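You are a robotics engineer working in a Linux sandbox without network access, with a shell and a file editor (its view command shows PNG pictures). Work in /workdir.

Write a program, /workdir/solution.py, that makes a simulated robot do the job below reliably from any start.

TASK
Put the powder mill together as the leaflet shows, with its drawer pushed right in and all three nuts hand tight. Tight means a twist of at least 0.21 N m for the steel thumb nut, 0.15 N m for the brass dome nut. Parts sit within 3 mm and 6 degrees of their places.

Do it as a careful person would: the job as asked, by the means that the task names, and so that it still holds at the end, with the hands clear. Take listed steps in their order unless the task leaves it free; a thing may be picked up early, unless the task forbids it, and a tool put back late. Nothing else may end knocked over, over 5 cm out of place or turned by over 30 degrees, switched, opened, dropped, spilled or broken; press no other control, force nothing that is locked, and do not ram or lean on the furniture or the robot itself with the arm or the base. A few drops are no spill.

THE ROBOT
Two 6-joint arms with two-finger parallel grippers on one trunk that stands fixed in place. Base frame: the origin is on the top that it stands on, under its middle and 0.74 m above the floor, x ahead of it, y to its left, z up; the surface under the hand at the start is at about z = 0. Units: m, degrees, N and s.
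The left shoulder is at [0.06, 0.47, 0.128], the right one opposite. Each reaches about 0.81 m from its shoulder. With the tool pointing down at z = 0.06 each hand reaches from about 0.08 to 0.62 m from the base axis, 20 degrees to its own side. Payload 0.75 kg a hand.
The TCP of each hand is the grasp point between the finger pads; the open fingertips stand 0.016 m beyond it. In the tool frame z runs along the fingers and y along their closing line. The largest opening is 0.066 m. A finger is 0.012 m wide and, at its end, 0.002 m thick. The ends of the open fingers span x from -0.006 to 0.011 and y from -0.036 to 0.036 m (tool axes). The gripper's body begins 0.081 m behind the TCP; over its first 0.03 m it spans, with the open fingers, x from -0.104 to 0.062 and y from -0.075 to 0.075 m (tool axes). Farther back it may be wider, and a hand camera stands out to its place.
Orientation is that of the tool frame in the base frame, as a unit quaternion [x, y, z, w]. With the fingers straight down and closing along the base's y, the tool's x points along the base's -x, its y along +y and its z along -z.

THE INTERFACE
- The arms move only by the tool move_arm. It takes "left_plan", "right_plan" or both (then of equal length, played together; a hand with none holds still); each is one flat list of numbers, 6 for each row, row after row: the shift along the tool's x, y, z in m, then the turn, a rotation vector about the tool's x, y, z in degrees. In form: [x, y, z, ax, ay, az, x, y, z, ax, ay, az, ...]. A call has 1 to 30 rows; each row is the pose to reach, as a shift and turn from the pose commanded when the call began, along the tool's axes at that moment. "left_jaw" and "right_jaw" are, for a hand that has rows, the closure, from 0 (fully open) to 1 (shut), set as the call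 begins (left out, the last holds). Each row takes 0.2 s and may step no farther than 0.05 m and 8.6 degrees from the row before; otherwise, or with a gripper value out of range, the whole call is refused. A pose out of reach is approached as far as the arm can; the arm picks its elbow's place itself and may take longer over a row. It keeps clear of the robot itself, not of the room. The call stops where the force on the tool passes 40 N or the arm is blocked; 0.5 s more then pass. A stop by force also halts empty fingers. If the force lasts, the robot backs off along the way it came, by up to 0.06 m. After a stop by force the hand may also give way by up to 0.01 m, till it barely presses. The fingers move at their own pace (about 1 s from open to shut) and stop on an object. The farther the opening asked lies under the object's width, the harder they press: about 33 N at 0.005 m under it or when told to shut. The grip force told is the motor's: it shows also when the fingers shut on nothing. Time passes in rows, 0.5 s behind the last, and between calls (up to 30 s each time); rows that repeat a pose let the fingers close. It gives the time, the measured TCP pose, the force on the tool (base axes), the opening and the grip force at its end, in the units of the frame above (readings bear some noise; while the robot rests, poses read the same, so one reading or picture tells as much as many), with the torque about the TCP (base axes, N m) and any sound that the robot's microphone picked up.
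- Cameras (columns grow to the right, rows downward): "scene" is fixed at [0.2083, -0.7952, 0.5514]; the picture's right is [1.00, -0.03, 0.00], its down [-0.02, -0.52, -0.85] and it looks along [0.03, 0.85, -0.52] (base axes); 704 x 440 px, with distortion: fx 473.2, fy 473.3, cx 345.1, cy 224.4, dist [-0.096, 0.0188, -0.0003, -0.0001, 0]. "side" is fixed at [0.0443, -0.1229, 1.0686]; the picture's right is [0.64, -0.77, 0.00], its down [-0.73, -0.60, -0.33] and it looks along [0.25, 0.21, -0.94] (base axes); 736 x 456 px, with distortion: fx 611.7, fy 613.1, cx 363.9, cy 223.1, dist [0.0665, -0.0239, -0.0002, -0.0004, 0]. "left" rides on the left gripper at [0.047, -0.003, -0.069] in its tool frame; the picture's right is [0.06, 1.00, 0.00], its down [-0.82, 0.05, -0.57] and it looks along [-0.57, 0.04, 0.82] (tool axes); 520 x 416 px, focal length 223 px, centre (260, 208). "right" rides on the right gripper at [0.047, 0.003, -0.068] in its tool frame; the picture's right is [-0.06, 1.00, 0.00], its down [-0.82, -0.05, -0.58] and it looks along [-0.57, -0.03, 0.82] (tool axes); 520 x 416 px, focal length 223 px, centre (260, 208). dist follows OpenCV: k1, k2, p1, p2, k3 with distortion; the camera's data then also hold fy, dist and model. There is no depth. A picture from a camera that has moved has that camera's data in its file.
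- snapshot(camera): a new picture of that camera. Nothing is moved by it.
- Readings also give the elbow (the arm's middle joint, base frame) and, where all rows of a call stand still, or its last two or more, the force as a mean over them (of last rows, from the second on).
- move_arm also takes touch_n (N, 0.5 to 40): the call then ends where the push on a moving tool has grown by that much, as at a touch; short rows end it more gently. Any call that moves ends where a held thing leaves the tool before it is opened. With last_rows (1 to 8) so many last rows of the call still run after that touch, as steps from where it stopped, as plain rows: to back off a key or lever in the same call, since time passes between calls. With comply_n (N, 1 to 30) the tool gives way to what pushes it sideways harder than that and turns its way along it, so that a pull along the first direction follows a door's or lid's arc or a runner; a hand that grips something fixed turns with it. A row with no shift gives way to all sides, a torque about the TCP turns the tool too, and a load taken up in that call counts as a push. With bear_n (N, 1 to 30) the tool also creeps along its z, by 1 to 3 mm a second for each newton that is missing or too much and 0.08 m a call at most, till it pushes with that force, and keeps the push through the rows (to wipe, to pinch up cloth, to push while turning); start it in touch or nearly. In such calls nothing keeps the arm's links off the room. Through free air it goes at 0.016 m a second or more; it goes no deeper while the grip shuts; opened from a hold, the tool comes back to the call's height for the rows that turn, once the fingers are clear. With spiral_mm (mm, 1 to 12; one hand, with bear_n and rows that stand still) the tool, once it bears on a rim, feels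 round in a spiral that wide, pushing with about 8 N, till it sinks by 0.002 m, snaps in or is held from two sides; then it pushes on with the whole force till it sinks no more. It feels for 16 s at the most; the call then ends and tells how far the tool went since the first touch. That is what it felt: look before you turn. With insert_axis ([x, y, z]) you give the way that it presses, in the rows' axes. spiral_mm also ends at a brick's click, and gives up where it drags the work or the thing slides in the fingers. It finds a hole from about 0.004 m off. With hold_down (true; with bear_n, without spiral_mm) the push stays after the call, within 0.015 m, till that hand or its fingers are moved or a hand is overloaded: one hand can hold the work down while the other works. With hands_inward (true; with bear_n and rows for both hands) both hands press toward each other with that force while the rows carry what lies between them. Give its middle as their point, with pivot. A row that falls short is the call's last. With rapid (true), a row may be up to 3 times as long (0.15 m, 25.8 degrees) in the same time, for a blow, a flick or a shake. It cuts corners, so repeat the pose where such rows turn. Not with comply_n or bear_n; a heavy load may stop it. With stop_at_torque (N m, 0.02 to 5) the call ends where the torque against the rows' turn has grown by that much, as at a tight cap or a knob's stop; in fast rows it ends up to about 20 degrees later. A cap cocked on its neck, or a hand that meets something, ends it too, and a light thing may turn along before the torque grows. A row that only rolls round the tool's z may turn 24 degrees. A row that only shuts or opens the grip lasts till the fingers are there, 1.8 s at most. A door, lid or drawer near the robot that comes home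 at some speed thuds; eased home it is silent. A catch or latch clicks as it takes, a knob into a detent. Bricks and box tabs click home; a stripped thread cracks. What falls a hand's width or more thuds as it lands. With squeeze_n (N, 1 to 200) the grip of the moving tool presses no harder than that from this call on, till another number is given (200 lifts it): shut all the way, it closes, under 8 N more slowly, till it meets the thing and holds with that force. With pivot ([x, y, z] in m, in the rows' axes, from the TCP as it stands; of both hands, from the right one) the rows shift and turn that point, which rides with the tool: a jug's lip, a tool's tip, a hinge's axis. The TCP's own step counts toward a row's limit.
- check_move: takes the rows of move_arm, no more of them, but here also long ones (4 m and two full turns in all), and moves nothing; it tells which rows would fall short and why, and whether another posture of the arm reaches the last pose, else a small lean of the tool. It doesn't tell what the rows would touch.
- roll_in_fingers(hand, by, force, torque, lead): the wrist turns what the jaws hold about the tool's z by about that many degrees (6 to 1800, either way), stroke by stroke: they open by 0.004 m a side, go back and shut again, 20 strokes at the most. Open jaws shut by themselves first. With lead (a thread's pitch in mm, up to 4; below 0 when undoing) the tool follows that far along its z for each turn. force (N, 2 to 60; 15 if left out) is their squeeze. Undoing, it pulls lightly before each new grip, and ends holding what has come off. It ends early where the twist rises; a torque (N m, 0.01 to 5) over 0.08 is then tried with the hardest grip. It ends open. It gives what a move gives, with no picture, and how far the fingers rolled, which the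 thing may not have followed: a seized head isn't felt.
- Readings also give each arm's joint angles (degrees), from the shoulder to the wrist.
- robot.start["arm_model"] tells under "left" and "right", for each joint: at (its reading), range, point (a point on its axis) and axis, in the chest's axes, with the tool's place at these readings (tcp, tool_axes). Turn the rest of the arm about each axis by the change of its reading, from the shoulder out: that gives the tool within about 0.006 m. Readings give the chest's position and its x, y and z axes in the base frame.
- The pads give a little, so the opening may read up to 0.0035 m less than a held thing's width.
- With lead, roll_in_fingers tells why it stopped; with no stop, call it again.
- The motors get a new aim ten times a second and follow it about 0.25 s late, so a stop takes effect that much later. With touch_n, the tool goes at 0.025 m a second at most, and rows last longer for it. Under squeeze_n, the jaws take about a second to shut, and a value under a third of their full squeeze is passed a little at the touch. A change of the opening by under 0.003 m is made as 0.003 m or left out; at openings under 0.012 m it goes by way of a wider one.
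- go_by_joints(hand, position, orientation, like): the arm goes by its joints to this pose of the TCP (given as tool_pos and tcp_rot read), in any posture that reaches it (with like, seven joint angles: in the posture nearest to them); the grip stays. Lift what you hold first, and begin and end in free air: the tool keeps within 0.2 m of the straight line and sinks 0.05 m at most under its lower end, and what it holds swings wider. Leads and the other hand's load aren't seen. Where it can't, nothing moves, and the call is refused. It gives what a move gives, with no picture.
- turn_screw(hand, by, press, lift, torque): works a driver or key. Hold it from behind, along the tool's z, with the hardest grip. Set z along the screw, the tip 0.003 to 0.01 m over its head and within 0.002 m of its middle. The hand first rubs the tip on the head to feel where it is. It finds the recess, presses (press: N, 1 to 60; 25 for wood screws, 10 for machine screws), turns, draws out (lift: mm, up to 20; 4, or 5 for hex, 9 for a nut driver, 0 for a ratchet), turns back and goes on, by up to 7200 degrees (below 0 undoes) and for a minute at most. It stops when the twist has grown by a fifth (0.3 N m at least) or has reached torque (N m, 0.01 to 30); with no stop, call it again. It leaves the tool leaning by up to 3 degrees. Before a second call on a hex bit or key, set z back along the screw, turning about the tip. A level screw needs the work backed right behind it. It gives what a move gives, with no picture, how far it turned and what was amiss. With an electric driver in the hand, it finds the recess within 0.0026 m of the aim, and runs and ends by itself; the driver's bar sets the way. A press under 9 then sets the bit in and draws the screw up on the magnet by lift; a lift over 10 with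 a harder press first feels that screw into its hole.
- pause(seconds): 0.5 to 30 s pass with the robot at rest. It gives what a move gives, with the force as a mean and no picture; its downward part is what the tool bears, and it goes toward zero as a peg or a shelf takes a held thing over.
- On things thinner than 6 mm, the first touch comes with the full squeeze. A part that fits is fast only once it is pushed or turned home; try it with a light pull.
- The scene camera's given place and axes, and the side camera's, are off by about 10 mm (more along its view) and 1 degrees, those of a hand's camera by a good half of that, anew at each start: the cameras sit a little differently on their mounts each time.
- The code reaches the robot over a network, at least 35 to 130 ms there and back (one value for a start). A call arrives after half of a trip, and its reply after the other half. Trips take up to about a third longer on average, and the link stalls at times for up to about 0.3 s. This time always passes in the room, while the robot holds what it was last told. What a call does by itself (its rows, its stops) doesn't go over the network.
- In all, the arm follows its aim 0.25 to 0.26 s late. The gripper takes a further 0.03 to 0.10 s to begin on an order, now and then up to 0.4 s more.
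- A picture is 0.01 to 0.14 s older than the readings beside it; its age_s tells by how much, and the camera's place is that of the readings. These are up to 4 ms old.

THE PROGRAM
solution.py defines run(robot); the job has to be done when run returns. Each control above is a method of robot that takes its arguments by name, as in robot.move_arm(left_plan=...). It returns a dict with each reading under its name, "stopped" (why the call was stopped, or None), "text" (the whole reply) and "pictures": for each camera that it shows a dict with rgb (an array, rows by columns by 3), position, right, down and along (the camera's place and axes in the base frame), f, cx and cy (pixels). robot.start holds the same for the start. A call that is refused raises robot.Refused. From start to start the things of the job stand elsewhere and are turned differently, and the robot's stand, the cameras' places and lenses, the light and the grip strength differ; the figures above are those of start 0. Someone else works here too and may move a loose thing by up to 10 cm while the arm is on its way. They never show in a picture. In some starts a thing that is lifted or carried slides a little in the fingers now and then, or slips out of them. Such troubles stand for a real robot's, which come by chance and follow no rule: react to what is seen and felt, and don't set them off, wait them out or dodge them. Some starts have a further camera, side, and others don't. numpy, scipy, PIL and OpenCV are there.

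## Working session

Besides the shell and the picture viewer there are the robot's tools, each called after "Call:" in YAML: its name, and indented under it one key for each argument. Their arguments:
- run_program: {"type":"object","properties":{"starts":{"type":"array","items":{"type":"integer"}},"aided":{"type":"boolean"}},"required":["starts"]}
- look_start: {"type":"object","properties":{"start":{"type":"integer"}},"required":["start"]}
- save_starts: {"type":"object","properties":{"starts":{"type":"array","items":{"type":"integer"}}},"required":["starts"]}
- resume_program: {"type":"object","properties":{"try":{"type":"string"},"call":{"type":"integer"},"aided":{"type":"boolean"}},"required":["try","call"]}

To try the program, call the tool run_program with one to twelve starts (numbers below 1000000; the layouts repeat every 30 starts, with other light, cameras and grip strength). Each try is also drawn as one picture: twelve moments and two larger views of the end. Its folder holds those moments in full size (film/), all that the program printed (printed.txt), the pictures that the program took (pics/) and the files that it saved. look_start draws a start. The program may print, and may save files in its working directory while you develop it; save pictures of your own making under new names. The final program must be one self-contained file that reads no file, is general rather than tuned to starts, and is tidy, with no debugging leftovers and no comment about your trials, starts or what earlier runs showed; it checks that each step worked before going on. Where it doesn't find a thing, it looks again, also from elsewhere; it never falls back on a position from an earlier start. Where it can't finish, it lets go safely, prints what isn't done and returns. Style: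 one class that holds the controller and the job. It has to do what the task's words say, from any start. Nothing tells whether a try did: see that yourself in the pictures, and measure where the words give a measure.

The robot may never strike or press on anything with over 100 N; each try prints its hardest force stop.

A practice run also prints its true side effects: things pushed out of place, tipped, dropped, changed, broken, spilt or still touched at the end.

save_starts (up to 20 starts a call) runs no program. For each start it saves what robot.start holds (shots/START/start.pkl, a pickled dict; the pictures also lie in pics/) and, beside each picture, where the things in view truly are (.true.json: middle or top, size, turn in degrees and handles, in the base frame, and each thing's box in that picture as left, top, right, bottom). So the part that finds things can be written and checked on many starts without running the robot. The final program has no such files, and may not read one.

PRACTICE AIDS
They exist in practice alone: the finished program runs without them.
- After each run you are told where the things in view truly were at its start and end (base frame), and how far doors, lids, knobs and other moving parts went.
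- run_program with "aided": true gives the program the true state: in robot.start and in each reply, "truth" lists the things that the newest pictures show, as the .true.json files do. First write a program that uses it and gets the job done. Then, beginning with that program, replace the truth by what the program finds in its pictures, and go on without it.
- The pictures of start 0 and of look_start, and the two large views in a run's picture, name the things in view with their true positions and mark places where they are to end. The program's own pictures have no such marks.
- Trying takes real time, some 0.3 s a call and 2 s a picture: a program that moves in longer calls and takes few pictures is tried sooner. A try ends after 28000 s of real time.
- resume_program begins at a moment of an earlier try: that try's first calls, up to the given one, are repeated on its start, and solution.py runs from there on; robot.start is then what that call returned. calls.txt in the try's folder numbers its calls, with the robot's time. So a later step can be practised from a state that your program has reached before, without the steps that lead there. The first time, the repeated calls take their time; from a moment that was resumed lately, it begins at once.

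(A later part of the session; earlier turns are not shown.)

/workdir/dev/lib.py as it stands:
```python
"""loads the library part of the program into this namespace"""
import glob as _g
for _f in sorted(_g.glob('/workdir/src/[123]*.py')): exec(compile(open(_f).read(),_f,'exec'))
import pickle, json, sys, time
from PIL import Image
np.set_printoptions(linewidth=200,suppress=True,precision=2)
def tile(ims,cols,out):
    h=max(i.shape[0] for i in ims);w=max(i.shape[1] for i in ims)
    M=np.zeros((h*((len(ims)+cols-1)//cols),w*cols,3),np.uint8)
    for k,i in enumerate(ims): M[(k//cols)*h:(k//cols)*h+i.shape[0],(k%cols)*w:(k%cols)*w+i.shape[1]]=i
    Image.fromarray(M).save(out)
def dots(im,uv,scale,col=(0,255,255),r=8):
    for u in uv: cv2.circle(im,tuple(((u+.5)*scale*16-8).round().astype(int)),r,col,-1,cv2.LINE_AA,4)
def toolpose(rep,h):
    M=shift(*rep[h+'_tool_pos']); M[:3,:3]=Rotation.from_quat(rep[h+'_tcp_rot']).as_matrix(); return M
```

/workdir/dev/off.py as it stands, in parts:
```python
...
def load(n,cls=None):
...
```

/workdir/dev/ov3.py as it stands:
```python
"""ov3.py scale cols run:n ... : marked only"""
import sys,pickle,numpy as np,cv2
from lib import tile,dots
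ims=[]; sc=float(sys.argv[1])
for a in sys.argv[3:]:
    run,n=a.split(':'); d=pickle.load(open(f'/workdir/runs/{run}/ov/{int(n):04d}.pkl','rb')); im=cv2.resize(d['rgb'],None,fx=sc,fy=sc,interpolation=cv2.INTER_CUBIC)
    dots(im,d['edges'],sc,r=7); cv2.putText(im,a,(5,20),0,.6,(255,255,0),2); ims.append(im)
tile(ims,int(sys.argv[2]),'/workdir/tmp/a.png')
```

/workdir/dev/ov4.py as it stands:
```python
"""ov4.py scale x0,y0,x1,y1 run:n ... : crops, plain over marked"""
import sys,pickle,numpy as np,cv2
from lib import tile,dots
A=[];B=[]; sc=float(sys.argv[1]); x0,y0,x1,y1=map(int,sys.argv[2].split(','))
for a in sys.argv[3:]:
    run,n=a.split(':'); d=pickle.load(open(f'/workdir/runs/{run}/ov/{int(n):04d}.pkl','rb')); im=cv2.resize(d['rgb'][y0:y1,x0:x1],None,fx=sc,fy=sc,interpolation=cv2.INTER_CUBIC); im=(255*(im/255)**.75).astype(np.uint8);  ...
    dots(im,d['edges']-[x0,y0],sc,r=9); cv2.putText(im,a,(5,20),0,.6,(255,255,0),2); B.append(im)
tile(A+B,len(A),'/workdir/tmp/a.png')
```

Call:
run_program:
  starts: [1000,1009,94,95,96,97,98,99,101,103,105,107]
  aided: true

```text
start 1000: the program ran to its end; ended at 1054 s after 786 calls; force stops 0; side effects: none; picture: runs/041_start1000/film.png
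truly, at the start (base frame, m): powder drawer middle [0.201, 0.114, 0.017], turned -143.0 degrees; ring burr middle [0.314, 0.155, 0.011], turned 78.0 degrees; burr spindle middle [0.381, 0.198, 0.078], turned -99.0 degrees; brass hopper middle [0.406, 0.064, 0.027], turned -148.0 degrees; green bridge bar middle [0.101, -0.101, 0.006], turned -88.0 degrees; cream spacer collar middle [0.288, -0.355, 0.009], turned -153.0 degrees; red crank middle [0.392, -0.08, 0.022], turned -63.0 degrees; steel thumb nut middle [0.167, -0.057, 0.007], turned -179.0 degrees; steel thumb nut middle [0.255, -0.217, 0.007], turned 15.0 degrees; brass dome nut middle [0.211, -0.359, 0.011], turned -39.0 degrees; mill leaflet middle [0.578, -0.103, 0.133], turned -99.0 degrees; red spring clip middle [0.3, 0.384, 0.016], turned -92.0 degrees; red spring clip middle [0.394, 0.368, 0.016], turned -104.0 degrees
truly, at the end (base frame, m): powder drawer middle [0.279, -0.063, 0.025], turned -99.0 degrees; ring burr middle [0.296, -0.067, 0.073], turned 97.0 degrees; burr spindle middle [0.295, -0.067, 0.12], turned 17.0 degrees; brass hopper middle [0.296, -0.068, 0.097], turned -91.0 degrees; green bridge bar middle [0.295, -0.066, 0.136], turned -99.0 degrees; cream spacer collar middle [0.295, -0.067, 0.151], turned -125.0 degrees; red crank middle [0.259, -0.081, 0.182], turned -158.0 degrees; steel thumb nut middle [0.305, -0.015, 0.149], turned -173.0 degrees; steel thumb nut middle [0.288, -0.118, 0.149], turned 135.0 degrees; brass dome nut middle [0.294, -0.067, 0.189], turned 107.0 degrees; pale mould half middle [0.37, 0.463, 0.023], turned -4.0 degrees; red spring clip middle [0.3, 0.384, 0.016], turned -92.0 degrees; red spring clip middle [0.394, 0.368, 0.016], turned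 -104.0 degrees; mould leaflet middle [0.648, 0.594, 0.133], turned -99.0 degrees; dark mould half middle [0.427, 0.809, 0.023], turned -13.0 degrees
#54 start the drawer: the thumb nut 1 is not where it was
calls 786 steps 18 wall 1912 cpu 110 {'go_by_joints': (24, 41), 'snapshot': (170, 93), 'move_arm': (592, 1513)}

start 1009: the program ran to its end; ended at 1009 s after 714 calls; force stops 0; side effects: none; picture: runs/041_start1009/film.png
truly, at the start (base frame, m): powder drawer middle [0.238, 0.171, 0.017], turned -179.0 degrees; ring burr middle [0.464, 0.301, 0.011], turned 81.0 degrees; burr spindle middle [0.366, 0.302, 0.078], turned -94.0 degrees; brass hopper middle [0.419, 0.089, 0.027], turned -9.0 degrees; green bridge bar middle [0.133, -0.068, 0.006], turned 174.0 degrees; cream spacer collar middle [0.432, -0.156, 0.009], turned -84.0 degrees; red crank middle [0.129, -0.219, 0.022], turned 115.0 degrees; steel thumb nut middle [0.349, -0.113, 0.007], turned -81.0 degrees; steel thumb nut middle [0.212, -0.137, 0.007], turned 177.0 degrees; brass dome nut middle [0.201, -0.321, 0.011], turned -11.0 degrees; mill leaflet middle [0.582, 0.009, 0.133], turned -94.0 degrees; red spring clip middle [0.364, 0.473, 0.016], turned -99.0 degrees; red spring clip middle [0.269, 0.48, 0.016], turned -87.0 degrees
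truly, at the end (base frame, m): powder drawer middle [0.288, 0.033, 0.025], turned -94.0 degrees; ring burr middle [0.305, 0.031, 0.073], turned -56.0 degrees; burr spindle middle [0.304, 0.031, 0.12], turned -159.0 degrees; brass hopper middle [0.305, 0.03, 0.097], turned -64.0 degrees; green bridge bar middle [0.304, 0.031, 0.136], turned 86.0 degrees; cream spacer collar middle [0.304, 0.031, 0.151], turned -65.0 degrees; red crank middle [0.27, 0.014, 0.182], turned -154.0 degrees; steel thumb nut middle [0.3, -0.021, 0.149], turned 1.0 degrees; steel thumb nut middle [0.309, 0.083, 0.149], turned 49.0 degrees; brass dome nut middle [0.304, 0.031, 0.189], turned 78.0 degrees; red spring clip middle [0.269, 0.48, 0.016], turned -87.0 degrees; red spring clip middle [0.364, 0.473, 0.016], turned -99.0 degrees; pale mould half middle [0.332, 0.565, 0.023], turned 1.0 degrees; mould leaflet middle [0.597, 0.72, 0.133], turned -94.0 degrees
#252 put in the thumb nut 1: the thumb nut 1 slipped out of the fingers
calls 714 steps 18 wall 1775 cpu 86 {'go_by_joints': (20, 32), 'snapshot': (149, 91), 'move_arm': (545, 1402)}

start 94: the program ran to its end; ended at 1232 s after 943 calls; force stops 0; side effects: mill crank nut on the floor; picture: runs/041_start94/film.png
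truly, at the start (base frame, m): powder drawer middle [0.207, 0.162, 0.017], turned 30.0 degrees; ring burr middle [0.438, 0.362, 0.011], turned -87.0 degrees; burr spindle middle [0.391, 0.262, 0.078], turned -95.0 degrees; brass hopper middle [0.393, 0.131, 0.027], turned 73.0 degrees; green bridge bar middle [0.153, -0.18, 0.006], turned 99.0 degrees; cream spacer collar middle [0.447, -0.114, 0.009], turned 175.0 degrees; red crank middle [0.255, -0.206, 0.022], turned 80.0 degrees; steel thumb nut middle [0.201, -0.002, 0.007], turned 141.0 degrees; steel thumb nut middle [0.364, -0.128, 0.007], turned 104.0 degrees; brass dome nut middle [0.35, -0.184, 0.011], turned -71.0 degrees; mill leaflet middle [0.614, -0.01, 0.133], turned -95.0 degrees; red spring clip middle [0.297, 0.442, 0.016], turned -88.0 degrees; red spring clip middle [0.392, 0.433, 0.016], turned -100.0 degrees
truly, at the end (base frame, m): powder drawer middle [0.309, -0.005, 0.025], turned -95.0 degrees; ring burr middle [0.326, -0.008, 0.073], turned 179.0 degrees; burr spindle middle [0.325, -0.006, 0.121], turned -84.0 degrees; brass hopper middle [0.326, -0.009, 0.097], turned 175.0 degrees; green bridge bar middle [0.326, -0.007, 0.136], turned 85.0 degrees; cream spacer collar middle [0.325, -0.006, 0.151], turned 158.0 degrees; red crank middle [0.321, 0.033, 0.181], turned 96.0 degrees; steel thumb nut middle [0.321, -0.059, 0.149], turned -1.0 degrees; steel thumb nut middle [0.33, 0.044, 0.149], turned 49.0 degrees; brass dome nut middle [0.165, -1.327, -0.727], turned 77.0 degrees; red spring clip middle [0.297, 0.442, 0.016], turned -88.0 degrees; pale mould half middle [0.361, 0.526, 0.023], turned 0.0 degrees; red spring clip middle [0.392, 0.433, 0.016], turned -100.0 degrees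; mill leaflet middle [0.614, -0.01, 0.133], turned -95.0 degrees; mould leaflet middle [0.629, 0.677, 0.133], turned -95.0 degrees
#712 put in the dome nut: the fingers missed the dome nut
#758 put in the dome nut: the fingers missed the dome nut
#802 put in the dome nut: the fingers missed the dome nut
#847 put in the dome nut: the fingers missed the dome nut
#892 put in the dome nut: the fingers missed the dome nut
#939 put in the dome nut: the fingers missed the dome nut
calls 943 steps 14 wall 1825 cpu 145 {'go_by_joints': (30, 39), 'snapshot': (263, 142), 'move_arm': (650, 1343)}

start 95: the program ran to its end; ended at 1214 s after 860 calls; force stops 0; side effects: none; picture: runs/041_start95/film.png
truly, at the start (base frame, m): powder drawer middle [0.222, 0.017, 0.017], turned -168.0 degrees; ring burr middle [0.368, 0.226, 0.011], turned 62.0 degrees; burr spindle middle [0.356, 0.143, 0.078], turned -83.0 degrees; brass hopper middle [0.409, -0.019, 0.027], turned -49.0 degrees; green bridge bar middle [0.497, -0.446, 0.006], turned -99.0 degrees; cream spacer collar middle [0.225, -0.126, 0.009], turned 116.0 degrees; red crank middle [0.451, -0.286, 0.022], turned 57.0 degrees; steel thumb nut middle [0.294, -0.311, 0.007], turned -167.0 degrees; steel thumb nut middle [0.235, -0.253, 0.007], turned 85.0 degrees; brass dome nut middle [0.405, -0.38, 0.011], turned -109.0 degrees; pale mould half middle [0.27, 0.394, 0.023], turned 12.0 degrees; mould leaflet middle [0.5, 0.599, 0.133], turned -83.0 degrees; red spring clip middle [0.32, 0.31, 0.016], turned -88.0 degrees; red spring clip middle [0.226, 0.298, 0.016], turned -76.0 degrees; dark mould half middle [0.226, 0.742, 0.023], turned 3.0 degrees; mill leaflet middle [0.616, -0.124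, 0.133], turned -82.0 degrees
truly, at the end (base frame, m): powder drawer middle [0.333, -0.136, 0.025], turned -83.0 degrees; ring burr middle [0.351, -0.134, 0.073], turned -110.0 degrees; burr spindle middle [0.35, -0.135, 0.12], turned 153.0 degrees; brass hopper middle [0.352, -0.134, 0.097], turned 10.0 degrees; green bridge bar middle [0.35, -0.134, 0.136], turned 97.0 degrees; cream spacer collar middle [0.35, -0.134, 0.151], turned -11.0 degrees; red crank middle [0.32, -0.158, 0.182], turned -141.0 degrees; steel thumb nut middle [0.357, -0.186, 0.149], turned -143.0 degrees; steel thumb nut middle [0.344, -0.083, 0.149], turned -144.0 degrees; brass dome nut middle [0.349, -0.135, 0.189], turned -167.0 degrees; pale mould half middle [0.27, 0.394, 0.023], turned 12.0 degrees; mould leaflet middle [0.5, 0.599, 0.133], turned -83.0 degrees; red spring clip middle [0.32, 0.31, 0.016], turned -88.0 degrees; red spring clip middle [0.226, 0.298, 0.016], turned -76.0 degrees; dark mould half middle [0.226, 0.742, 0.023], turned 3.0 degrees; piercing pin middle [0.238, 0.839, 0.042], turned -83.0 degrees
#344 put in the thumb nut 2: the thumb nut 2 slipped out of the fingers
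#582 put in the crank: the crank is not where it was
#619 put in the crank: the crank slipped out of the fingers
calls 860 steps 18 wall 2141 cpu 152 {'go_by_joints': (26, 42), 'snapshot': (198, 109), 'move_arm': (636, 1689)}

start 96: the program ran to its end; ended at 972 s after 716 calls; force stops 0; side effects: none; picture: runs/041_start96/film.png
truly, at the start (base frame, m): powder drawer middle [0.175, 0.016, 0.017], turned 149.0 degrees; ring burr middle [0.253, 0.278, 0.011], turned 131.0 degrees; burr spindle middle [0.339, 0.18, 0.078], turned -89.0 degrees; brass hopper middle [0.379, 0.06, 0.027], turned -54.0 degrees; green bridge bar middle [0.097, -0.258, 0.006], turned 78.0 degrees; cream spacer collar middle [0.158, -0.124, 0.009], turned -73.0 degrees; red crank middle [0.344, -0.204, 0.022], turned 170.0 degrees; steel thumb nut middle [0.195, -0.273, 0.007], turned 152.0 degrees; steel thumb nut middle [0.435, -0.223, 0.007], turned -155.0 degrees; brass dome nut middle [0.341, -0.383, 0.011], turned 138.0 degrees; mould leaflet middle [0.528, 0.619, 0.133], turned -89.0 degrees; pale mould half middle [0.279, 0.439, 0.023], turned 6.0 degrees; red spring clip middle [0.32, 0.35, 0.016], turned -94.0 degrees; red spring clip middle [0.225, 0.348, 0.016], turned -82.0 degrees; mill leaflet middle [0.583, -0.089, 0.133], turned -89.0 degrees; dark mould half middle [0.271, 0.789, 0.023], turned -3.0 degrees
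truly, at the end (base frame, m): powder drawer middle [0.288, -0.095, 0.025], turned -89.0 degrees; ring burr middle [0.305, -0.096, 0.073], turned -76.0 degrees; burr spindle middle [0.304, -0.096, 0.12], turned 88.0 degrees; brass hopper middle [0.305, -0.097, 0.097], turned 22.0 degrees; green bridge bar middle [0.305, -0.096, 0.136], turned 91.0 degrees; cream spacer collar middle [0.304, -0.096, 0.151], turned -167.0 degrees; red crank middle [0.272, -0.117, 0.182], turned -148.0 degrees; steel thumb nut middle [0.304, -0.044, 0.149], turned 165.0 degrees; steel thumb nut middle [0.306, -0.148, 0.149], turned 88.0 degrees; brass dome nut middle [0.304, -0.096, 0.189], turned 112.0 degrees; pale mould half middle [0.279, 0.439, 0.023], turned 6.0 degrees; red spring clip middle [0.32, 0.35, 0.016], turned -94.0 degrees; red spring clip middle [0.225, 0.348, 0.016], turned -82.0 degrees; mould leaflet middle [0.528, 0.619, 0.133], turned -89.0 degrees; dark mould half middle [0.271, 0.789, 0.023], turned -3.0 degrees
calls 716 steps 18 wall 1710 cpu 76 {'go_by_joints': (16, 28), 'snapshot': (147, 85), 'move_arm': (553, 1374)}

start 97: the program ran to its end; ended at 1005 s after 705 calls; force stops 0; side effects: none; picture: runs/041_start97/film.png
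truly, at the start (base frame, m): powder drawer middle [0.291, 0.186, 0.017], turned -162.0 degrees; ring burr middle [0.343, 0.382, 0.011], turned 89.0 degrees; burr spindle middle [0.381, 0.307, 0.078], turned -94.0 degrees; brass hopper middle [0.429, 0.204, 0.027], turned 50.0 degrees; green bridge bar middle [0.235, -0.1, 0.006], turned -84.0 degrees; cream spacer collar middle [0.2, 0.013, 0.009], turned 113.0 degrees; red crank middle [0.099, -0.205, 0.022], turned -22.0 degrees; steel thumb nut middle [0.115, -0.006, 0.007], turned -37.0 degrees; steel thumb nut middle [0.322, -0.188, 0.007], turned 30.0 degrees; brass dome nut middle [0.34, -0.255, 0.011], turned 96.0 degrees; mill leaflet middle [0.593, -0.013, 0.133], turned -94.0 degrees
truly, at the end (base frame, m): powder drawer middle [0.304, 0.037, 0.025], turned -95.0 degrees; ring burr middle [0.322, 0.035, 0.073], turned -95.0 degrees; burr spindle middle [0.321, 0.036, 0.12], turned 22.0 degrees; brass hopper middle [0.322, 0.034, 0.097], turned 152.0 degrees; green bridge bar middle [0.322, 0.036, 0.136], turned -94.0 degrees; cream spacer collar middle [0.322, 0.036, 0.151], turned 41.0 degrees; red crank middle [0.287, 0.019, 0.183], turned -154.0 degrees; steel thumb nut middle [0.318, -0.016, 0.149], turned -29.0 degrees; steel thumb nut middle [0.325, 0.087, 0.149], turned -96.0 degrees; brass dome nut middle [0.321, 0.036, 0.189], turned 14.0 degrees; red spring clip middle [0.283, 0.484, 0.016], turned -87.0 degrees; red spring clip middle [0.377, 0.478, 0.016], turned -99.0 degrees; pale mould half middle [0.345, 0.57, 0.023], turned 1.0 degrees; mould leaflet middle [0.609, 0.727, 0.133], turned -94.0 degrees
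calls 705 steps 18 wall 1730 cpu 72 {'go_by_joints': (18, 32), 'snapshot': (141, 92), 'move_arm': (546, 1385)}

start 98: the program ran to its end; ended at 1110 s after 768 calls; force stops 0; side effects: none; picture: runs/041_start98/film.png
truly, at the start (base frame, m): powder drawer middle [0.212, 0.18, 0.017], turned 70.0 degrees; ring burr middle [0.412, 0.403, 0.011], turned -172.0 degrees; burr spindle middle [0.335, 0.302, 0.078], turned -85.0 degrees; brass hopper middle [0.367, 0.192, 0.027], turned 94.0 degrees; green bridge bar middle [0.183, -0.312, 0.006], turned 132.0 degrees; cream spacer collar middle [0.485, -0.251, 0.009], turned 79.0 degrees; red crank middle [0.407, -0.175, 0.022], turned -98.0 degrees; steel thumb nut middle [0.275, -0.066, 0.007], turned 102.0 degrees; steel thumb nut middle [0.273, -0.167, 0.007], turned 143.0 degrees; brass dome nut middle [0.445, -0.332, 0.011], turned -40.0 degrees; mill leaflet middle [0.599, 0.004, 0.133], turned -83.0 degrees
truly, at the end (base frame, m): powder drawer middle [0.3, 0.022, 0.025], turned -85.0 degrees; ring burr middle [0.317, 0.024, 0.073], turned 148.0 degrees; burr spindle middle [0.317, 0.025, 0.12], turned -150.0 degrees; brass hopper middle [0.317, 0.023, 0.097], turned -168.0 degrees; green bridge bar middle [0.317, 0.025, 0.136], turned -86.0 degrees; cream spacer collar middle [0.317, 0.025, 0.151], turned 34.0 degrees; red crank middle [0.286, 0.003, 0.183], turned -145.0 degrees; steel thumb nut middle [0.321, -0.027, 0.149], turned 132.0 degrees; steel thumb nut middle [0.313, 0.076, 0.149], turned 18.0 degrees; brass dome nut middle [0.317, 0.025, 0.189], turned 128.0 degrees; red spring clip middle [0.306, 0.47, 0.016], turned -90.0 degrees; red spring clip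 middle [0.211, 0.462, 0.016], turned -78.0 degrees; pale mould half middle [0.26, 0.557, 0.023], turned 10.0 degrees; mould leaflet middle [0.498, 0.751, 0.133], turned -85.0 degrees
#301 put in the thumb nut 2: the thumb nut 2 slipped out of the fingers
calls 768 steps 18 wall 1948 cpu 105 {'go_by_joints': (20, 38), 'snapshot': (169, 103), 'move_arm': (579, 1540)}

start 99: the program ran to its end; ended at 1168 s after 890 calls; force stops 0; side effects: none; picture: runs/041_start99/film.png
truly, at the start (base frame, m): powder drawer middle [0.324, 0.196, 0.017], turned -84.0 degrees; ring burr middle [0.189, 0.285, 0.011], turned -45.0 degrees; burr spindle middle [0.374, 0.266, 0.078], turned -99.0 degrees; brass hopper middle [0.064, 0.28, 0.027], turned 11.0 degrees; green bridge bar middle [0.141, -0.205, 0.006], turned 68.0 degrees; cream spacer collar middle [0.375, -0.158, 0.009], turned -47.0 degrees; red crank middle [0.34, -0.242, 0.022], turned -150.0 degrees; steel thumb nut middle [0.142, 0.055, 0.007], turned 87.0 degrees; steel thumb nut middle [0.129, -0.09, 0.007], turned -27.0 degrees; brass dome nut middle [0.152, -0.351, 0.011], turned 31.0 degrees; mill leaflet middle [0.564, -0.015, 0.133], turned -97.0 degrees; red spring clip middle [0.385, 0.436, 0.016], turned -104.0 degrees; red spring clip middle [0.291, 0.451, 0.016], turned -92.0 degrees
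truly, at the end (base frame, m): powder drawer middle [0.275, 0.002, 0.025], turned -99.0 degrees; ring burr middle [0.292, 0.0, 0.073], turned -53.0 degrees; burr spindle middle [0.292, 0.001, 0.12], turned -162.0 degrees; brass hopper middle [0.292, -0.001, 0.097], turned -60.0 degrees; green bridge bar middle [0.292, 0.001, 0.136], turned -99.0 degrees; cream spacer collar middle [0.292, 0.0, 0.151], turned -31.0 degrees; red crank middle [0.257, -0.014, 0.182], turned -157.0 degrees; steel thumb nut middle [0.3, 0.052, 0.149], turned 78.0 degrees; steel thumb nut middle [0.284, -0.051, 0.149], turned -65.0 degrees; brass dome nut middle [0.291, 0.001, 0.189], turned 150.0 degrees; red spring clip middle [0.291, 0.451, 0.016], turned -92.0 degrees; pale mould half middle [0.36, 0.531, 0.023], turned -4.0 degrees; red spring clip middle [0.385, 0.436, 0.016], turned -104.0 degrees; mould leaflet middle [0.637, 0.665, 0.133], turned -99.0 degrees
#127 put in the ring burr: the ring burr slipped out of the fingers
#194 put in the spindle: the spindle slipped out of the fingers
calls 890 steps 18 wall 2094 cpu 125 {'go_by_joints': (30, 54), 'snapshot': (192, 105), 'move_arm': (668, 1655)}

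start 101: the program ran to its end; ended at 1011 s after 711 calls; force stops 0; side effects: none; picture: runs/041_start101/film.png
truly, at the start (base frame, m): powder drawer middle [0.181, 0.117, 0.017], turned -2.0 degrees; ring burr middle [0.166, 0.292, 0.011], turned -97.0 degrees; burr spindle middle [0.39, 0.231, 0.078], turned -103.0 degrees; brass hopper middle [0.337, 0.094, 0.027], turned -113.0 degrees; green bridge bar middle [0.142, -0.176, 0.006], turned -127.0 degrees; cream spacer collar middle [0.353, -0.09, 0.009], turned 164.0 degrees; red crank middle [0.419, -0.06, 0.022], turned -113.0 degrees; steel thumb nut middle [0.384, -0.157, 0.007], turned 65.0 degrees; steel thumb nut middle [0.287, -0.161, 0.007], turned -49.0 degrees; brass dome nut middle [0.271, -0.36, 0.011], turned -1.0 degrees; mill leaflet middle [0.562, -0.088, 0.133], turned -105.0 degrees; red spring clip middle [0.412, 0.401, 0.016], turned -108.0 degrees; red spring clip middle [0.32, 0.422, 0.016], turned -96.0 degrees; pale mould half middle [0.394, 0.497, 0.023], turned -8.0 degrees
truly, at the end (base frame, m): powder drawer middle [0.273, -0.024, 0.025], turned -103.0 degrees; ring burr middle [0.29, -0.029, 0.073], turned -110.0 degrees; burr spindle middle [0.289, -0.028, 0.12], turned -168.0 degrees; brass hopper middle [0.29, -0.029, 0.097], turned 28.0 degrees; green bridge bar middle [0.29, -0.028, 0.136], turned -103.0 degrees; cream spacer collar middle [0.289, -0.028, 0.151], turned 61.0 degrees; red crank middle [0.253, -0.039, 0.183], turned -163.0 degrees; steel thumb nut middle [0.301, 0.023, 0.149], turned 73.0 degrees; steel thumb nut middle [0.278, -0.079, 0.149], turned -163.0 degrees; brass dome nut middle [0.289, -0.028, 0.189],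 turned -51.0 degrees; red spring clip middle [0.32, 0.422, 0.016], turned -96.0 degrees; pale mould half middle [0.394, 0.497, 0.023], turned -8.0 degrees; red spring clip middle [0.412, 0.401, 0.016], turned -108.0 degrees; mould leaflet middle [0.679, 0.612, 0.133], turned -103.0 degrees
#284 put in the thumb nut 2: the thumb nut 2 slipped out of the fingers
calls 711 steps 18 wall 1729 cpu 99 {'go_by_joints': (16, 27), 'snapshot': (158, 97), 'move_arm': (537, 1332)}

start 103: the program ran to its end; ended at 1183 s after 874 calls; force stops 0; side effects: none; picture: runs/041_start103/film.png
truly, at the start (base frame, m): powder drawer middle [0.117, 0.146, 0.017], turned -139.0 degrees; ring burr middle [0.294, 0.326, 0.011], turned -37.0 degrees; burr spindle middle [0.372, 0.207, 0.078], turned -98.0 degrees; brass hopper middle [0.316, 0.062, 0.027], turned 132.0 degrees; green bridge bar middle [0.203, -0.213, 0.006], turned 176.0 degrees; cream spacer collar middle [0.196, -0.371, 0.009], turned -119.0 degrees; red crank middle [0.119, -0.004, 0.022], turned -120.0 degrees; steel thumb nut middle [0.334, -0.202, 0.007], turned -42.0 degrees; steel thumb nut middle [0.337, -0.277, 0.007], turned -12.0 degrees; brass dome nut middle [0.443, -0.377, 0.011], turned -155.0 degrees; mill leaflet middle [0.547, -0.007, 0.133], turned -102.0 degrees; red spring clip middle [0.287, 0.391, 0.016], turned -91.0 degrees; red spring clip middle [0.381, 0.378, 0.016], turned -103.0 degrees
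truly, at the end (base frame, m): powder drawer middle [0.276, -0.056, 0.025], turned -98.0 degrees; ring burr middle [0.293, -0.06, 0.073], turned 122.0 degrees; burr spindle middle [0.293, -0.06, 0.12], turned -43.0 degrees; brass hopper middle [0.294, -0.06, 0.097], turned -138.0 degrees; green bridge bar middle [0.293, -0.059, 0.136], turned -98.0 degrees; cream spacer collar middle [0.293, -0.06, 0.151], turned -104.0 degrees; red crank middle [0.257, -0.074, 0.182], turned -157.0 degrees; steel thumb nut middle [0.301, -0.008, 0.149], turned 66.0 degrees; steel thumb nut middle [0.286, -0.111, 0.149], turned -4.0 degrees; brass dome nut middle [0.292, -0.06, 0.189], turned -64.0 degrees; pale mould half middle [0.355, 0.473, 0.023], turned -3.0 degrees; red spring clip middle [0.287, 0.391, 0.016], turned -91.0 degrees; red spring clip middle [0.381, 0.378, 0.016], turned -103.0 degrees; mould leaflet middle [0.63, 0.61, 0.133], turned -98.0 degrees
calls 874 steps 18 wall 2208 cpu 78 {'go_by_joints': (26, 49), 'snapshot': (154, 92), 'move_arm': (694, 1840)}

start 105: the program ran to its end; ended at 664 s after 416 calls; force stops 0; side effects: none; picture: runs/041_start105/film.png
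truly, at the start (base frame, m): powder drawer middle [0.163, -0.126, 0.017], turned -93.0 degrees; ring burr middle [0.4, 0.002, 0.011], turned 53.0 degrees; burr spindle middle [0.313, 0.098, 0.078], turned -77.0 degrees; brass hopper middle [0.19, 0.078, 0.027], turned 21.0 degrees; green bridge bar middle [0.256, -0.446, 0.006], turned -1.0 degrees; cream spacer collar middle [0.48, -0.546, 0.009], turned -177.0 degrees; red crank middle [0.418, -0.133, 0.022], turned -91.0 degrees; steel thumb nut middle [0.333, -0.325, 0.007], turned -153.0 degrees; steel thumb nut middle [0.46, -0.392, 0.007], turned 70.0 degrees; brass dome nut middle [0.407, -0.549, 0.011], turned -163.0 degrees; mould leaflet middle [0.411, 0.566, 0.133], turned -77.0 degrees; pale mould half middle [0.203, 0.34, 0.023], turned 18.0 degrees; red spring clip middle [0.261, 0.26, 0.016], turned -82.0 degrees; red spring clip middle [0.168, 0.24, 0.016], turned -70.0 degrees; dark mould half middle [0.126, 0.682, 0.023], turned 9.0 degrees; piercing pin middle [0.165, 0.787, 0.042], turned -77.0 degrees
truly, at the end (base frame, m): powder drawer middle [0.281, -0.192, 0.025], turned -76.0 degrees; ring burr middle [0.4, 0.002, 0.011], turned 53.0 degrees; burr spindle middle [0.313, 0.098, 0.078], turned -77.0 degrees; brass hopper middle [0.19, 0.078, 0.027], turned 21.0 degrees; green bridge bar middle [0.256, -0.446, 0.006], turned -1.0 degrees; cream spacer collar middle [0.48, -0.546, 0.009], turned -177.0 degrees; red crank middle [0.418, -0.133, 0.022], turned -91.0 degrees; steel thumb nut middle [0.333, -0.325, 0.007], turned -153.0 degrees; steel thumb nut middle [0.46, -0.392, 0.007], turned 70.0 degrees; brass dome nut middle [0.407, -0.549, 0.011], turned -163.0 degrees; mould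 leaflet middle [0.411, 0.566, 0.133], turned -77.0 degrees; pale mould half middle [0.203, 0.34, 0.023], turned 18.0 degrees; red spring clip middle [0.261, 0.26, 0.016], turned -82.0 degrees; red spring clip middle [0.168, 0.24, 0.016], turned -70.0 degrees; dark mould half middle [0.126, 0.682, 0.023], turned 9.0 degrees; mill leaflet middle [0.579, -0.076, 0.133], turned -77.0 degrees
#188 push the drawer in: the fingers missed the drawer
#233 push the drawer in: the fingers missed the drawer
#278 push the drawer in: the fingers missed the drawer
#323 push the drawer in: the fingers missed the drawer
#367 push the drawer in: the fingers missed the drawer
#412 push the drawer in: the fingers missed the drawer
calls 416 steps 3 wall 1051 cpu 181 {'go_by_joints': (20, 17), 'snapshot': (163, 89), 'move_arm': (233, 600)}

start 107: the program ran to its end; ended at 1079 s after 784 calls; force stops 0; side effects: none; picture: runs/041_start107/film.png
truly, at the start (base frame, m): powder drawer middle [0.187, 0.044, 0.017], turned 103.0 degrees; ring burr middle [0.442, -0.092, 0.011], turned -120.0 degrees; burr spindle middle [0.365, 0.209, 0.078], turned -86.0 degrees; brass hopper middle [0.378, 0.106, 0.027], turned 180.0 degrees; green bridge bar middle [0.26, -0.232, 0.006], turned 14.0 degrees; cream spacer collar middle [0.464, -0.255, 0.009], turned 96.0 degrees; red crank middle [0.181, -0.078, 0.022], turned 114.0 degrees; steel thumb nut middle [0.313, -0.165, 0.007], turned -88.0 degrees; steel thumb nut middle [0.36, -0.244, 0.007], turned 3.0 degrees; brass dome nut middle [0.354, -0.301, 0.011], turned -16.0 degrees; mill leaflet middle [0.621, -0.048, 0.133], turned -86.0 degrees; red spring clip middle [0.243, 0.37, 0.016], turned -79.0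 degrees; red spring clip middle [0.338, 0.377, 0.016], turned -91.0 degrees
truly, at the end (base frame, m): powder drawer middle [0.329, -0.069, 0.025], turned -86.0 degrees; ring burr middle [0.347, -0.069, 0.073], turned 3.0 degrees; burr spindle middle [0.346, -0.068, 0.12], turned 152.0 degrees; brass hopper middle [0.347, -0.069, 0.097], turned -88.0 degrees; green bridge bar middle [0.346, -0.068, 0.136], turned -86.0 degrees; cream spacer collar middle [0.346, -0.068, 0.151], turned 75.0 degrees; red crank middle [0.315, -0.091, 0.183], turned -144.0 degrees; steel thumb nut middle [0.342, -0.017, 0.149], turned 160.0 degrees; steel thumb nut middle [0.35, -0.12, 0.149], turned 99.0 degrees; brass dome nut middle [0.346, -0.068, 0.189], turned 110.0 degrees; pale mould half middle [0.292, 0.464, 0.023], turned 9.0 degrees; red spring clip middle [0.338, 0.377, 0.016], turned -91.0 degrees; red spring clip middle [0.243, 0.37, 0.016], turned -79.0 degrees; mould leaflet middle [0.531, 0.658, 0.133], turned -86.0 degrees; dark mould half middle [0.265, 0.813, 0.023], turned 0.0 degrees
calls 784 steps 18 wall 2036 cpu 74 {'go_by_joints': (22, 43), 'snapshot': (142, 82), 'move_arm': (620, 1679)}
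```

```bash
cd /workdir/runs; awk '/===== push the drawer/,0' 041_start105/log.txt | cut -c1-160 | head -32; echo; awk '/===== put in the dome/,0' 041_start94/log.txt | cut -c1-160 | head -32; grep -h -A7 "===== push the drawer" 039*/log.txt 041*/log.txt | grep taken | awk '{printf "%s ",$3}'
```

```text
===== push the drawer in # 56
 take drawer right pinch [-59.    0.   18.8] cost 1.1+1.3+2.5
  #58 fit drawer True a=[0.84] d=[-2.4 -0.2  0.1  0.   0.  -0.2]
    settle 1 err [-0.3 -0.8 -0.3] rot 0.2 elbow 135
  #60 fit drawer True a=[0.83] d=[-0.1 -0.1  0.2  0.   0.   0. ]
    settle 1 err [0.7 0.1 0.3] rot 0.4 elbow 137
  taken w 0.015 true [-73.2   0.4   7. ] y-0 t1 est [-71.8   0.5   7.7] y-1 t0.0
  #63 fit drawer True a=[0.82] d=[ 0.7 -0.9  1.   0.6 -0.5  1.5]
     load true [-73.2   0.4   7. ] y-0 t1 est [-70.   -0.    9.1] y0 t0.8 w 0.015
  #64 move_arm {'stopped': 'stopped in row 2 (right hand): the held thing left the tool; the commanded pose is now the measured one'}
  let go drawer w 0.0
!! #64 push the drawer in: the drawer slipped out of the fingers
push the drawer in: the drawer slipped out of the fingers
  #74 fit mill True a=[0.74] d=[-1.2  4.3 -0.   0.4  0.2  0.1]
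  #76 fit mill True a=[0.73] d=[ 2.8  3.8  1.2  0.4 -0.3  0.1]
 located ring burr[401.   1.] hopper[191.  77.] bridge bar[ 257. -447.] thumb nut 1[ 334. -326.] thumb nut 2[ 461. -395.] collar[ 482. -549.] crank[420. -96.] d
 take drawer right pinch [-59.    0.   18.8] cost 1.1+1.3+2.5
  #94 fit drawer True a=[0.67] d=[ 4.1 -1.9  0.1 -0.  -0.1 -2.8]
    settle 1 err [-0.  -0.1  0.6] rot 0.4 elbow 134
  #96 fit drawer True a=[0.63 0.63] d=[ 0.2 -0.1  0.1  0.  -0.  -0.3]
    settle 1 err [-0.7 -0.6 -0.6] rot 0.2 elbow 136
!! #98 push the drawer in: the fingers missed the drawer
push the drawer in: the fingers missed the drawer
  #104 fit mill True a=[0.77] d=[-0.4 -2.1  0.6 -0.1  0.  -0.2]
  #108 fit mill True a=[0.74] d=[-1.6  3.4 -0.2  0.3  0.2  0.1]
  #110 fit mill True a=[0.69] d=[ 2.1  3.7  1.2  0.4 -0.3  0.1]
 located ring burr[400.   2.] hopper[191.  77.] bridge bar[ 257. -447.] thumb nut 1[ 334. -326.] thumb nut 2[ 460. -394.] collar[ 480. -549.] crank[420. -95.] d
 take drawer right pinch [-59.    0.   18.8] cost 1.8+1.3+2.5
  #139 fit drawer True a=[0.66] d=[ 2.1 -2.8  0.3  0.  -0.  -1.3]
    settle 1 err [ 0.3 -0.6 -0.8] rot 0.5 elbow 133
  #141 fit drawer True a=[0.64 0.65] d=[ 0.3 -0.3  0.   0.   0.   0.2]
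    settle 1 err [-0.5 -0.8 -1.4] rot 0.3 elbow 136

===== put in the dome nut # 574
 take dome nut right pinch [0. 0. 7.] cost 0.5+0.8+2.5
  #576 fit dome nut True a=[0.73] d=[ 0.5  0.2 -0.1  0.   0.  -0. ]
    settle 1 err [-0.9 -0.2 -1.3] rot 0.3 elbow 109
  #578 fit dome nut True a=[0.69] d=[ 0.2  0.1  0.1 -0.   0.   0. ]
    settle 1 err [-0.1 -0.7 -1.5] rot 0.3 elbow 111
  taken w 0.0235 true [  38.1 -173.9    0. ] y-66 t0 est [  41.7 -173.2    0. ] y35 t0.0
  #582 fit dome nut True a=[0.68] d=[-0.6  0.1  0.7  0.7  1.8 -0. ]
     load true [  39.  -172.8   32. ] y-66 t0 est [  41.8 -172.4   32.9] y35 t1.7 w 0.0235
  #584 fit dome nut True a=[0.46 0.58 0.57] d=[ 1.  -0.1 -3.8  0.5  2.1 -0. ]
     load true [ -1.1  -0.6 200. ] y-44 t2 est [  0.8  -0.6 199.7] y60 t2.1 w 0.0235
    settle 1 err [ 0.  -0.1 -1.4] rot 0.3 elbow 53
  #586 fit dome nut True a=[0.63 0.66 0.66] d=[ 0.2  0.1 -0.5  0.3  0.9 -0. ]
     load true [ -2.1  -0.7 194. ] y-44 t4 est [ -0.3   0.4 193.1] y60 t1.2 w 0.0235
  press left 4.1 F [-0.6, 0.4, 9.6] off [-0.7  0.3  4.1 -0.3 -0.   0.3]
  #590 fit dome nut True a=[0.66] d=[ 0.3  0.  -0.4 -0.1  0.   0. ]
     load true [ -3.   -1.8 189. ] y-44 t5 est [ -0.3  -0.3 188.6] y60 t0.4 w 0.0235
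  #592 fit dome nut True a=[0.67] d=[ 0.1  0.  -0.2 -0.   0.1  0. ]
     load true [ -2.   -1.7 192. ] y-44 t5 est [  0.    0.  190.6] y60 t0.8 w 0.0235
    settle 1 err [-0.2 -0.6 -0.6] rot 0.9 elbow 54
  #594 fit dome nut True a=[0.64 0.66 0.66] d=[ 0.1 -0.  -0.2  0.   0.3 -0. ]
     load true [ -3.   -1.8 194. ] y-44 t5 est [  0.   -0.6 191.8] y60 t1.1 w 0.0235
  press left 3.0 F [-9.1, -13.9, 0.3] off [-0.7  0.2  3.   0.3  0.3 -0.1]
  #598 fit dome nut True a=[0.64 0.65 0.63] d=[ 0.1 -0.  -0.  -0.  -0.1  0. ]
     load true [ -3.   -1.8 189. ] y-44 t5 est [ -0.7  -0.4 187.9] y60 t0.4 w 0.0235
  let go dome nut w 0.0235
  #601 fit dome nut True a=[0.25 0.43] d=[  3.2   0.4 -11.9  -0.4  -4.8   0. ]
  #602 move_arm {'heard': 'thud'}
  #603 move_arm {'heard': 'thud'}
  #604 fit dome nut True a=[0.37 0.49] d=[-3.6  0.4 -9.3 -2.5 -2.3  0. ]
  #607 fit dome nut True a=[0.33 0.51] d=[ 1.7  0.4 -7.7  0.7 -3.9  0. ]
  CONFIRM dome nut true [  -44.2 -1309.4  -743. ] y-98 t90 est [  0.5   1.6 177.5] y60 t4.0
0.0167 0.0165 0.0165 0.0167 0.0166 0.0166 0.0168 0.0166 0.0164 0.0166 0.0165 0.0165 0.0165 0.0164 0.0166 0.015 0.0168 0.0165 0.0164 0.0166 0.0167 0.0164 0.0168 
```

```bash
cd /workdir/dev; python ov4.py 1.55 160,70,360,290 041_start94:578 041_start94:582 041_start94:586 041_start94:598 041_start94:601; cp ../tmp/a.png ../tmp/b.png; python ov3.py 1 3 041_start105:60 041_start105:63 041_start105:96; grep -E "CONFIRM (spindle|crank|collar)" ../runs/041_start94/log.txt; python - <<'EOF'
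import pickle
for n in (586,598,601):
    d=pickle.load(open(f'/workdir/runs/041_start94/ov/{n:04d}.pkl','rb'))
    print([(t['name'],t['centre'],t['tilt']) for t in d['truth'] if t['name'] in ('burr spindle','brass dome nut','cream spacer collar','ring burr')])
for n in (60,63,96,141):
    d=pickle.load(open(f'/workdir/runs/041_start105/ov/{n:04d}.pkl','rb'))
    print([(t['name'],t['centre'],t['yaw'],t['tilt']) for t in d['truth'] if 'drawer' in t['name']])
EOF
```

```text
  CONFIRM spindle true [-2.2  0.3 50. ] y-116 t0 est [-0.  0. 50.] y-60 t0.0
  CONFIRM collar true [ -1.2   0.4 142. ] y160 t0 est [  0.   0. 142.] y60 t0.0
  CONFIRM crank true [ -0.    4.4 157. ] y63 t3 est [ -0.   0. 160.] y63 t0.0
[('ring burr', [0.326, -0.008, 0.073], 0), ('burr spindle', [0.326, -0.006, 0.121], 1), ('cream spacer collar', [0.327, -0.006, 0.151], 0), ('brass dome nut', [0.325, -0.009, 0.206], 4)]
[('ring burr', [0.326, -0.008, 0.073], 0), ('burr spindle', [0.326, -0.007, 0.12], 0), ('cream spacer collar', [0.326, -0.007, 0.151], 0), ('brass dome nut', [0.324, -0.01, 0.201], 5)]
[('ring burr', [0.326, -0.008, 0.073], 0), ('burr spindle', [0.326, -0.006, 0.121], 1), ('cream spacer collar', [0.327, -0.006, 0.151], 0), ('brass dome nut', [0.187, -0.46, 0.013], 90)]
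[('powder drawer', [0.255, -0.196, 0.025], -79.0, 0)]
[('powder drawer', [0.256, -0.197, 0.025], -77.0, 1)]
[('powder drawer', [0.264, -0.193, 0.025], -80.0, 0)]
[('powder drawer', [0.267, -0.192, 0.025], -81.0, 0)]
```

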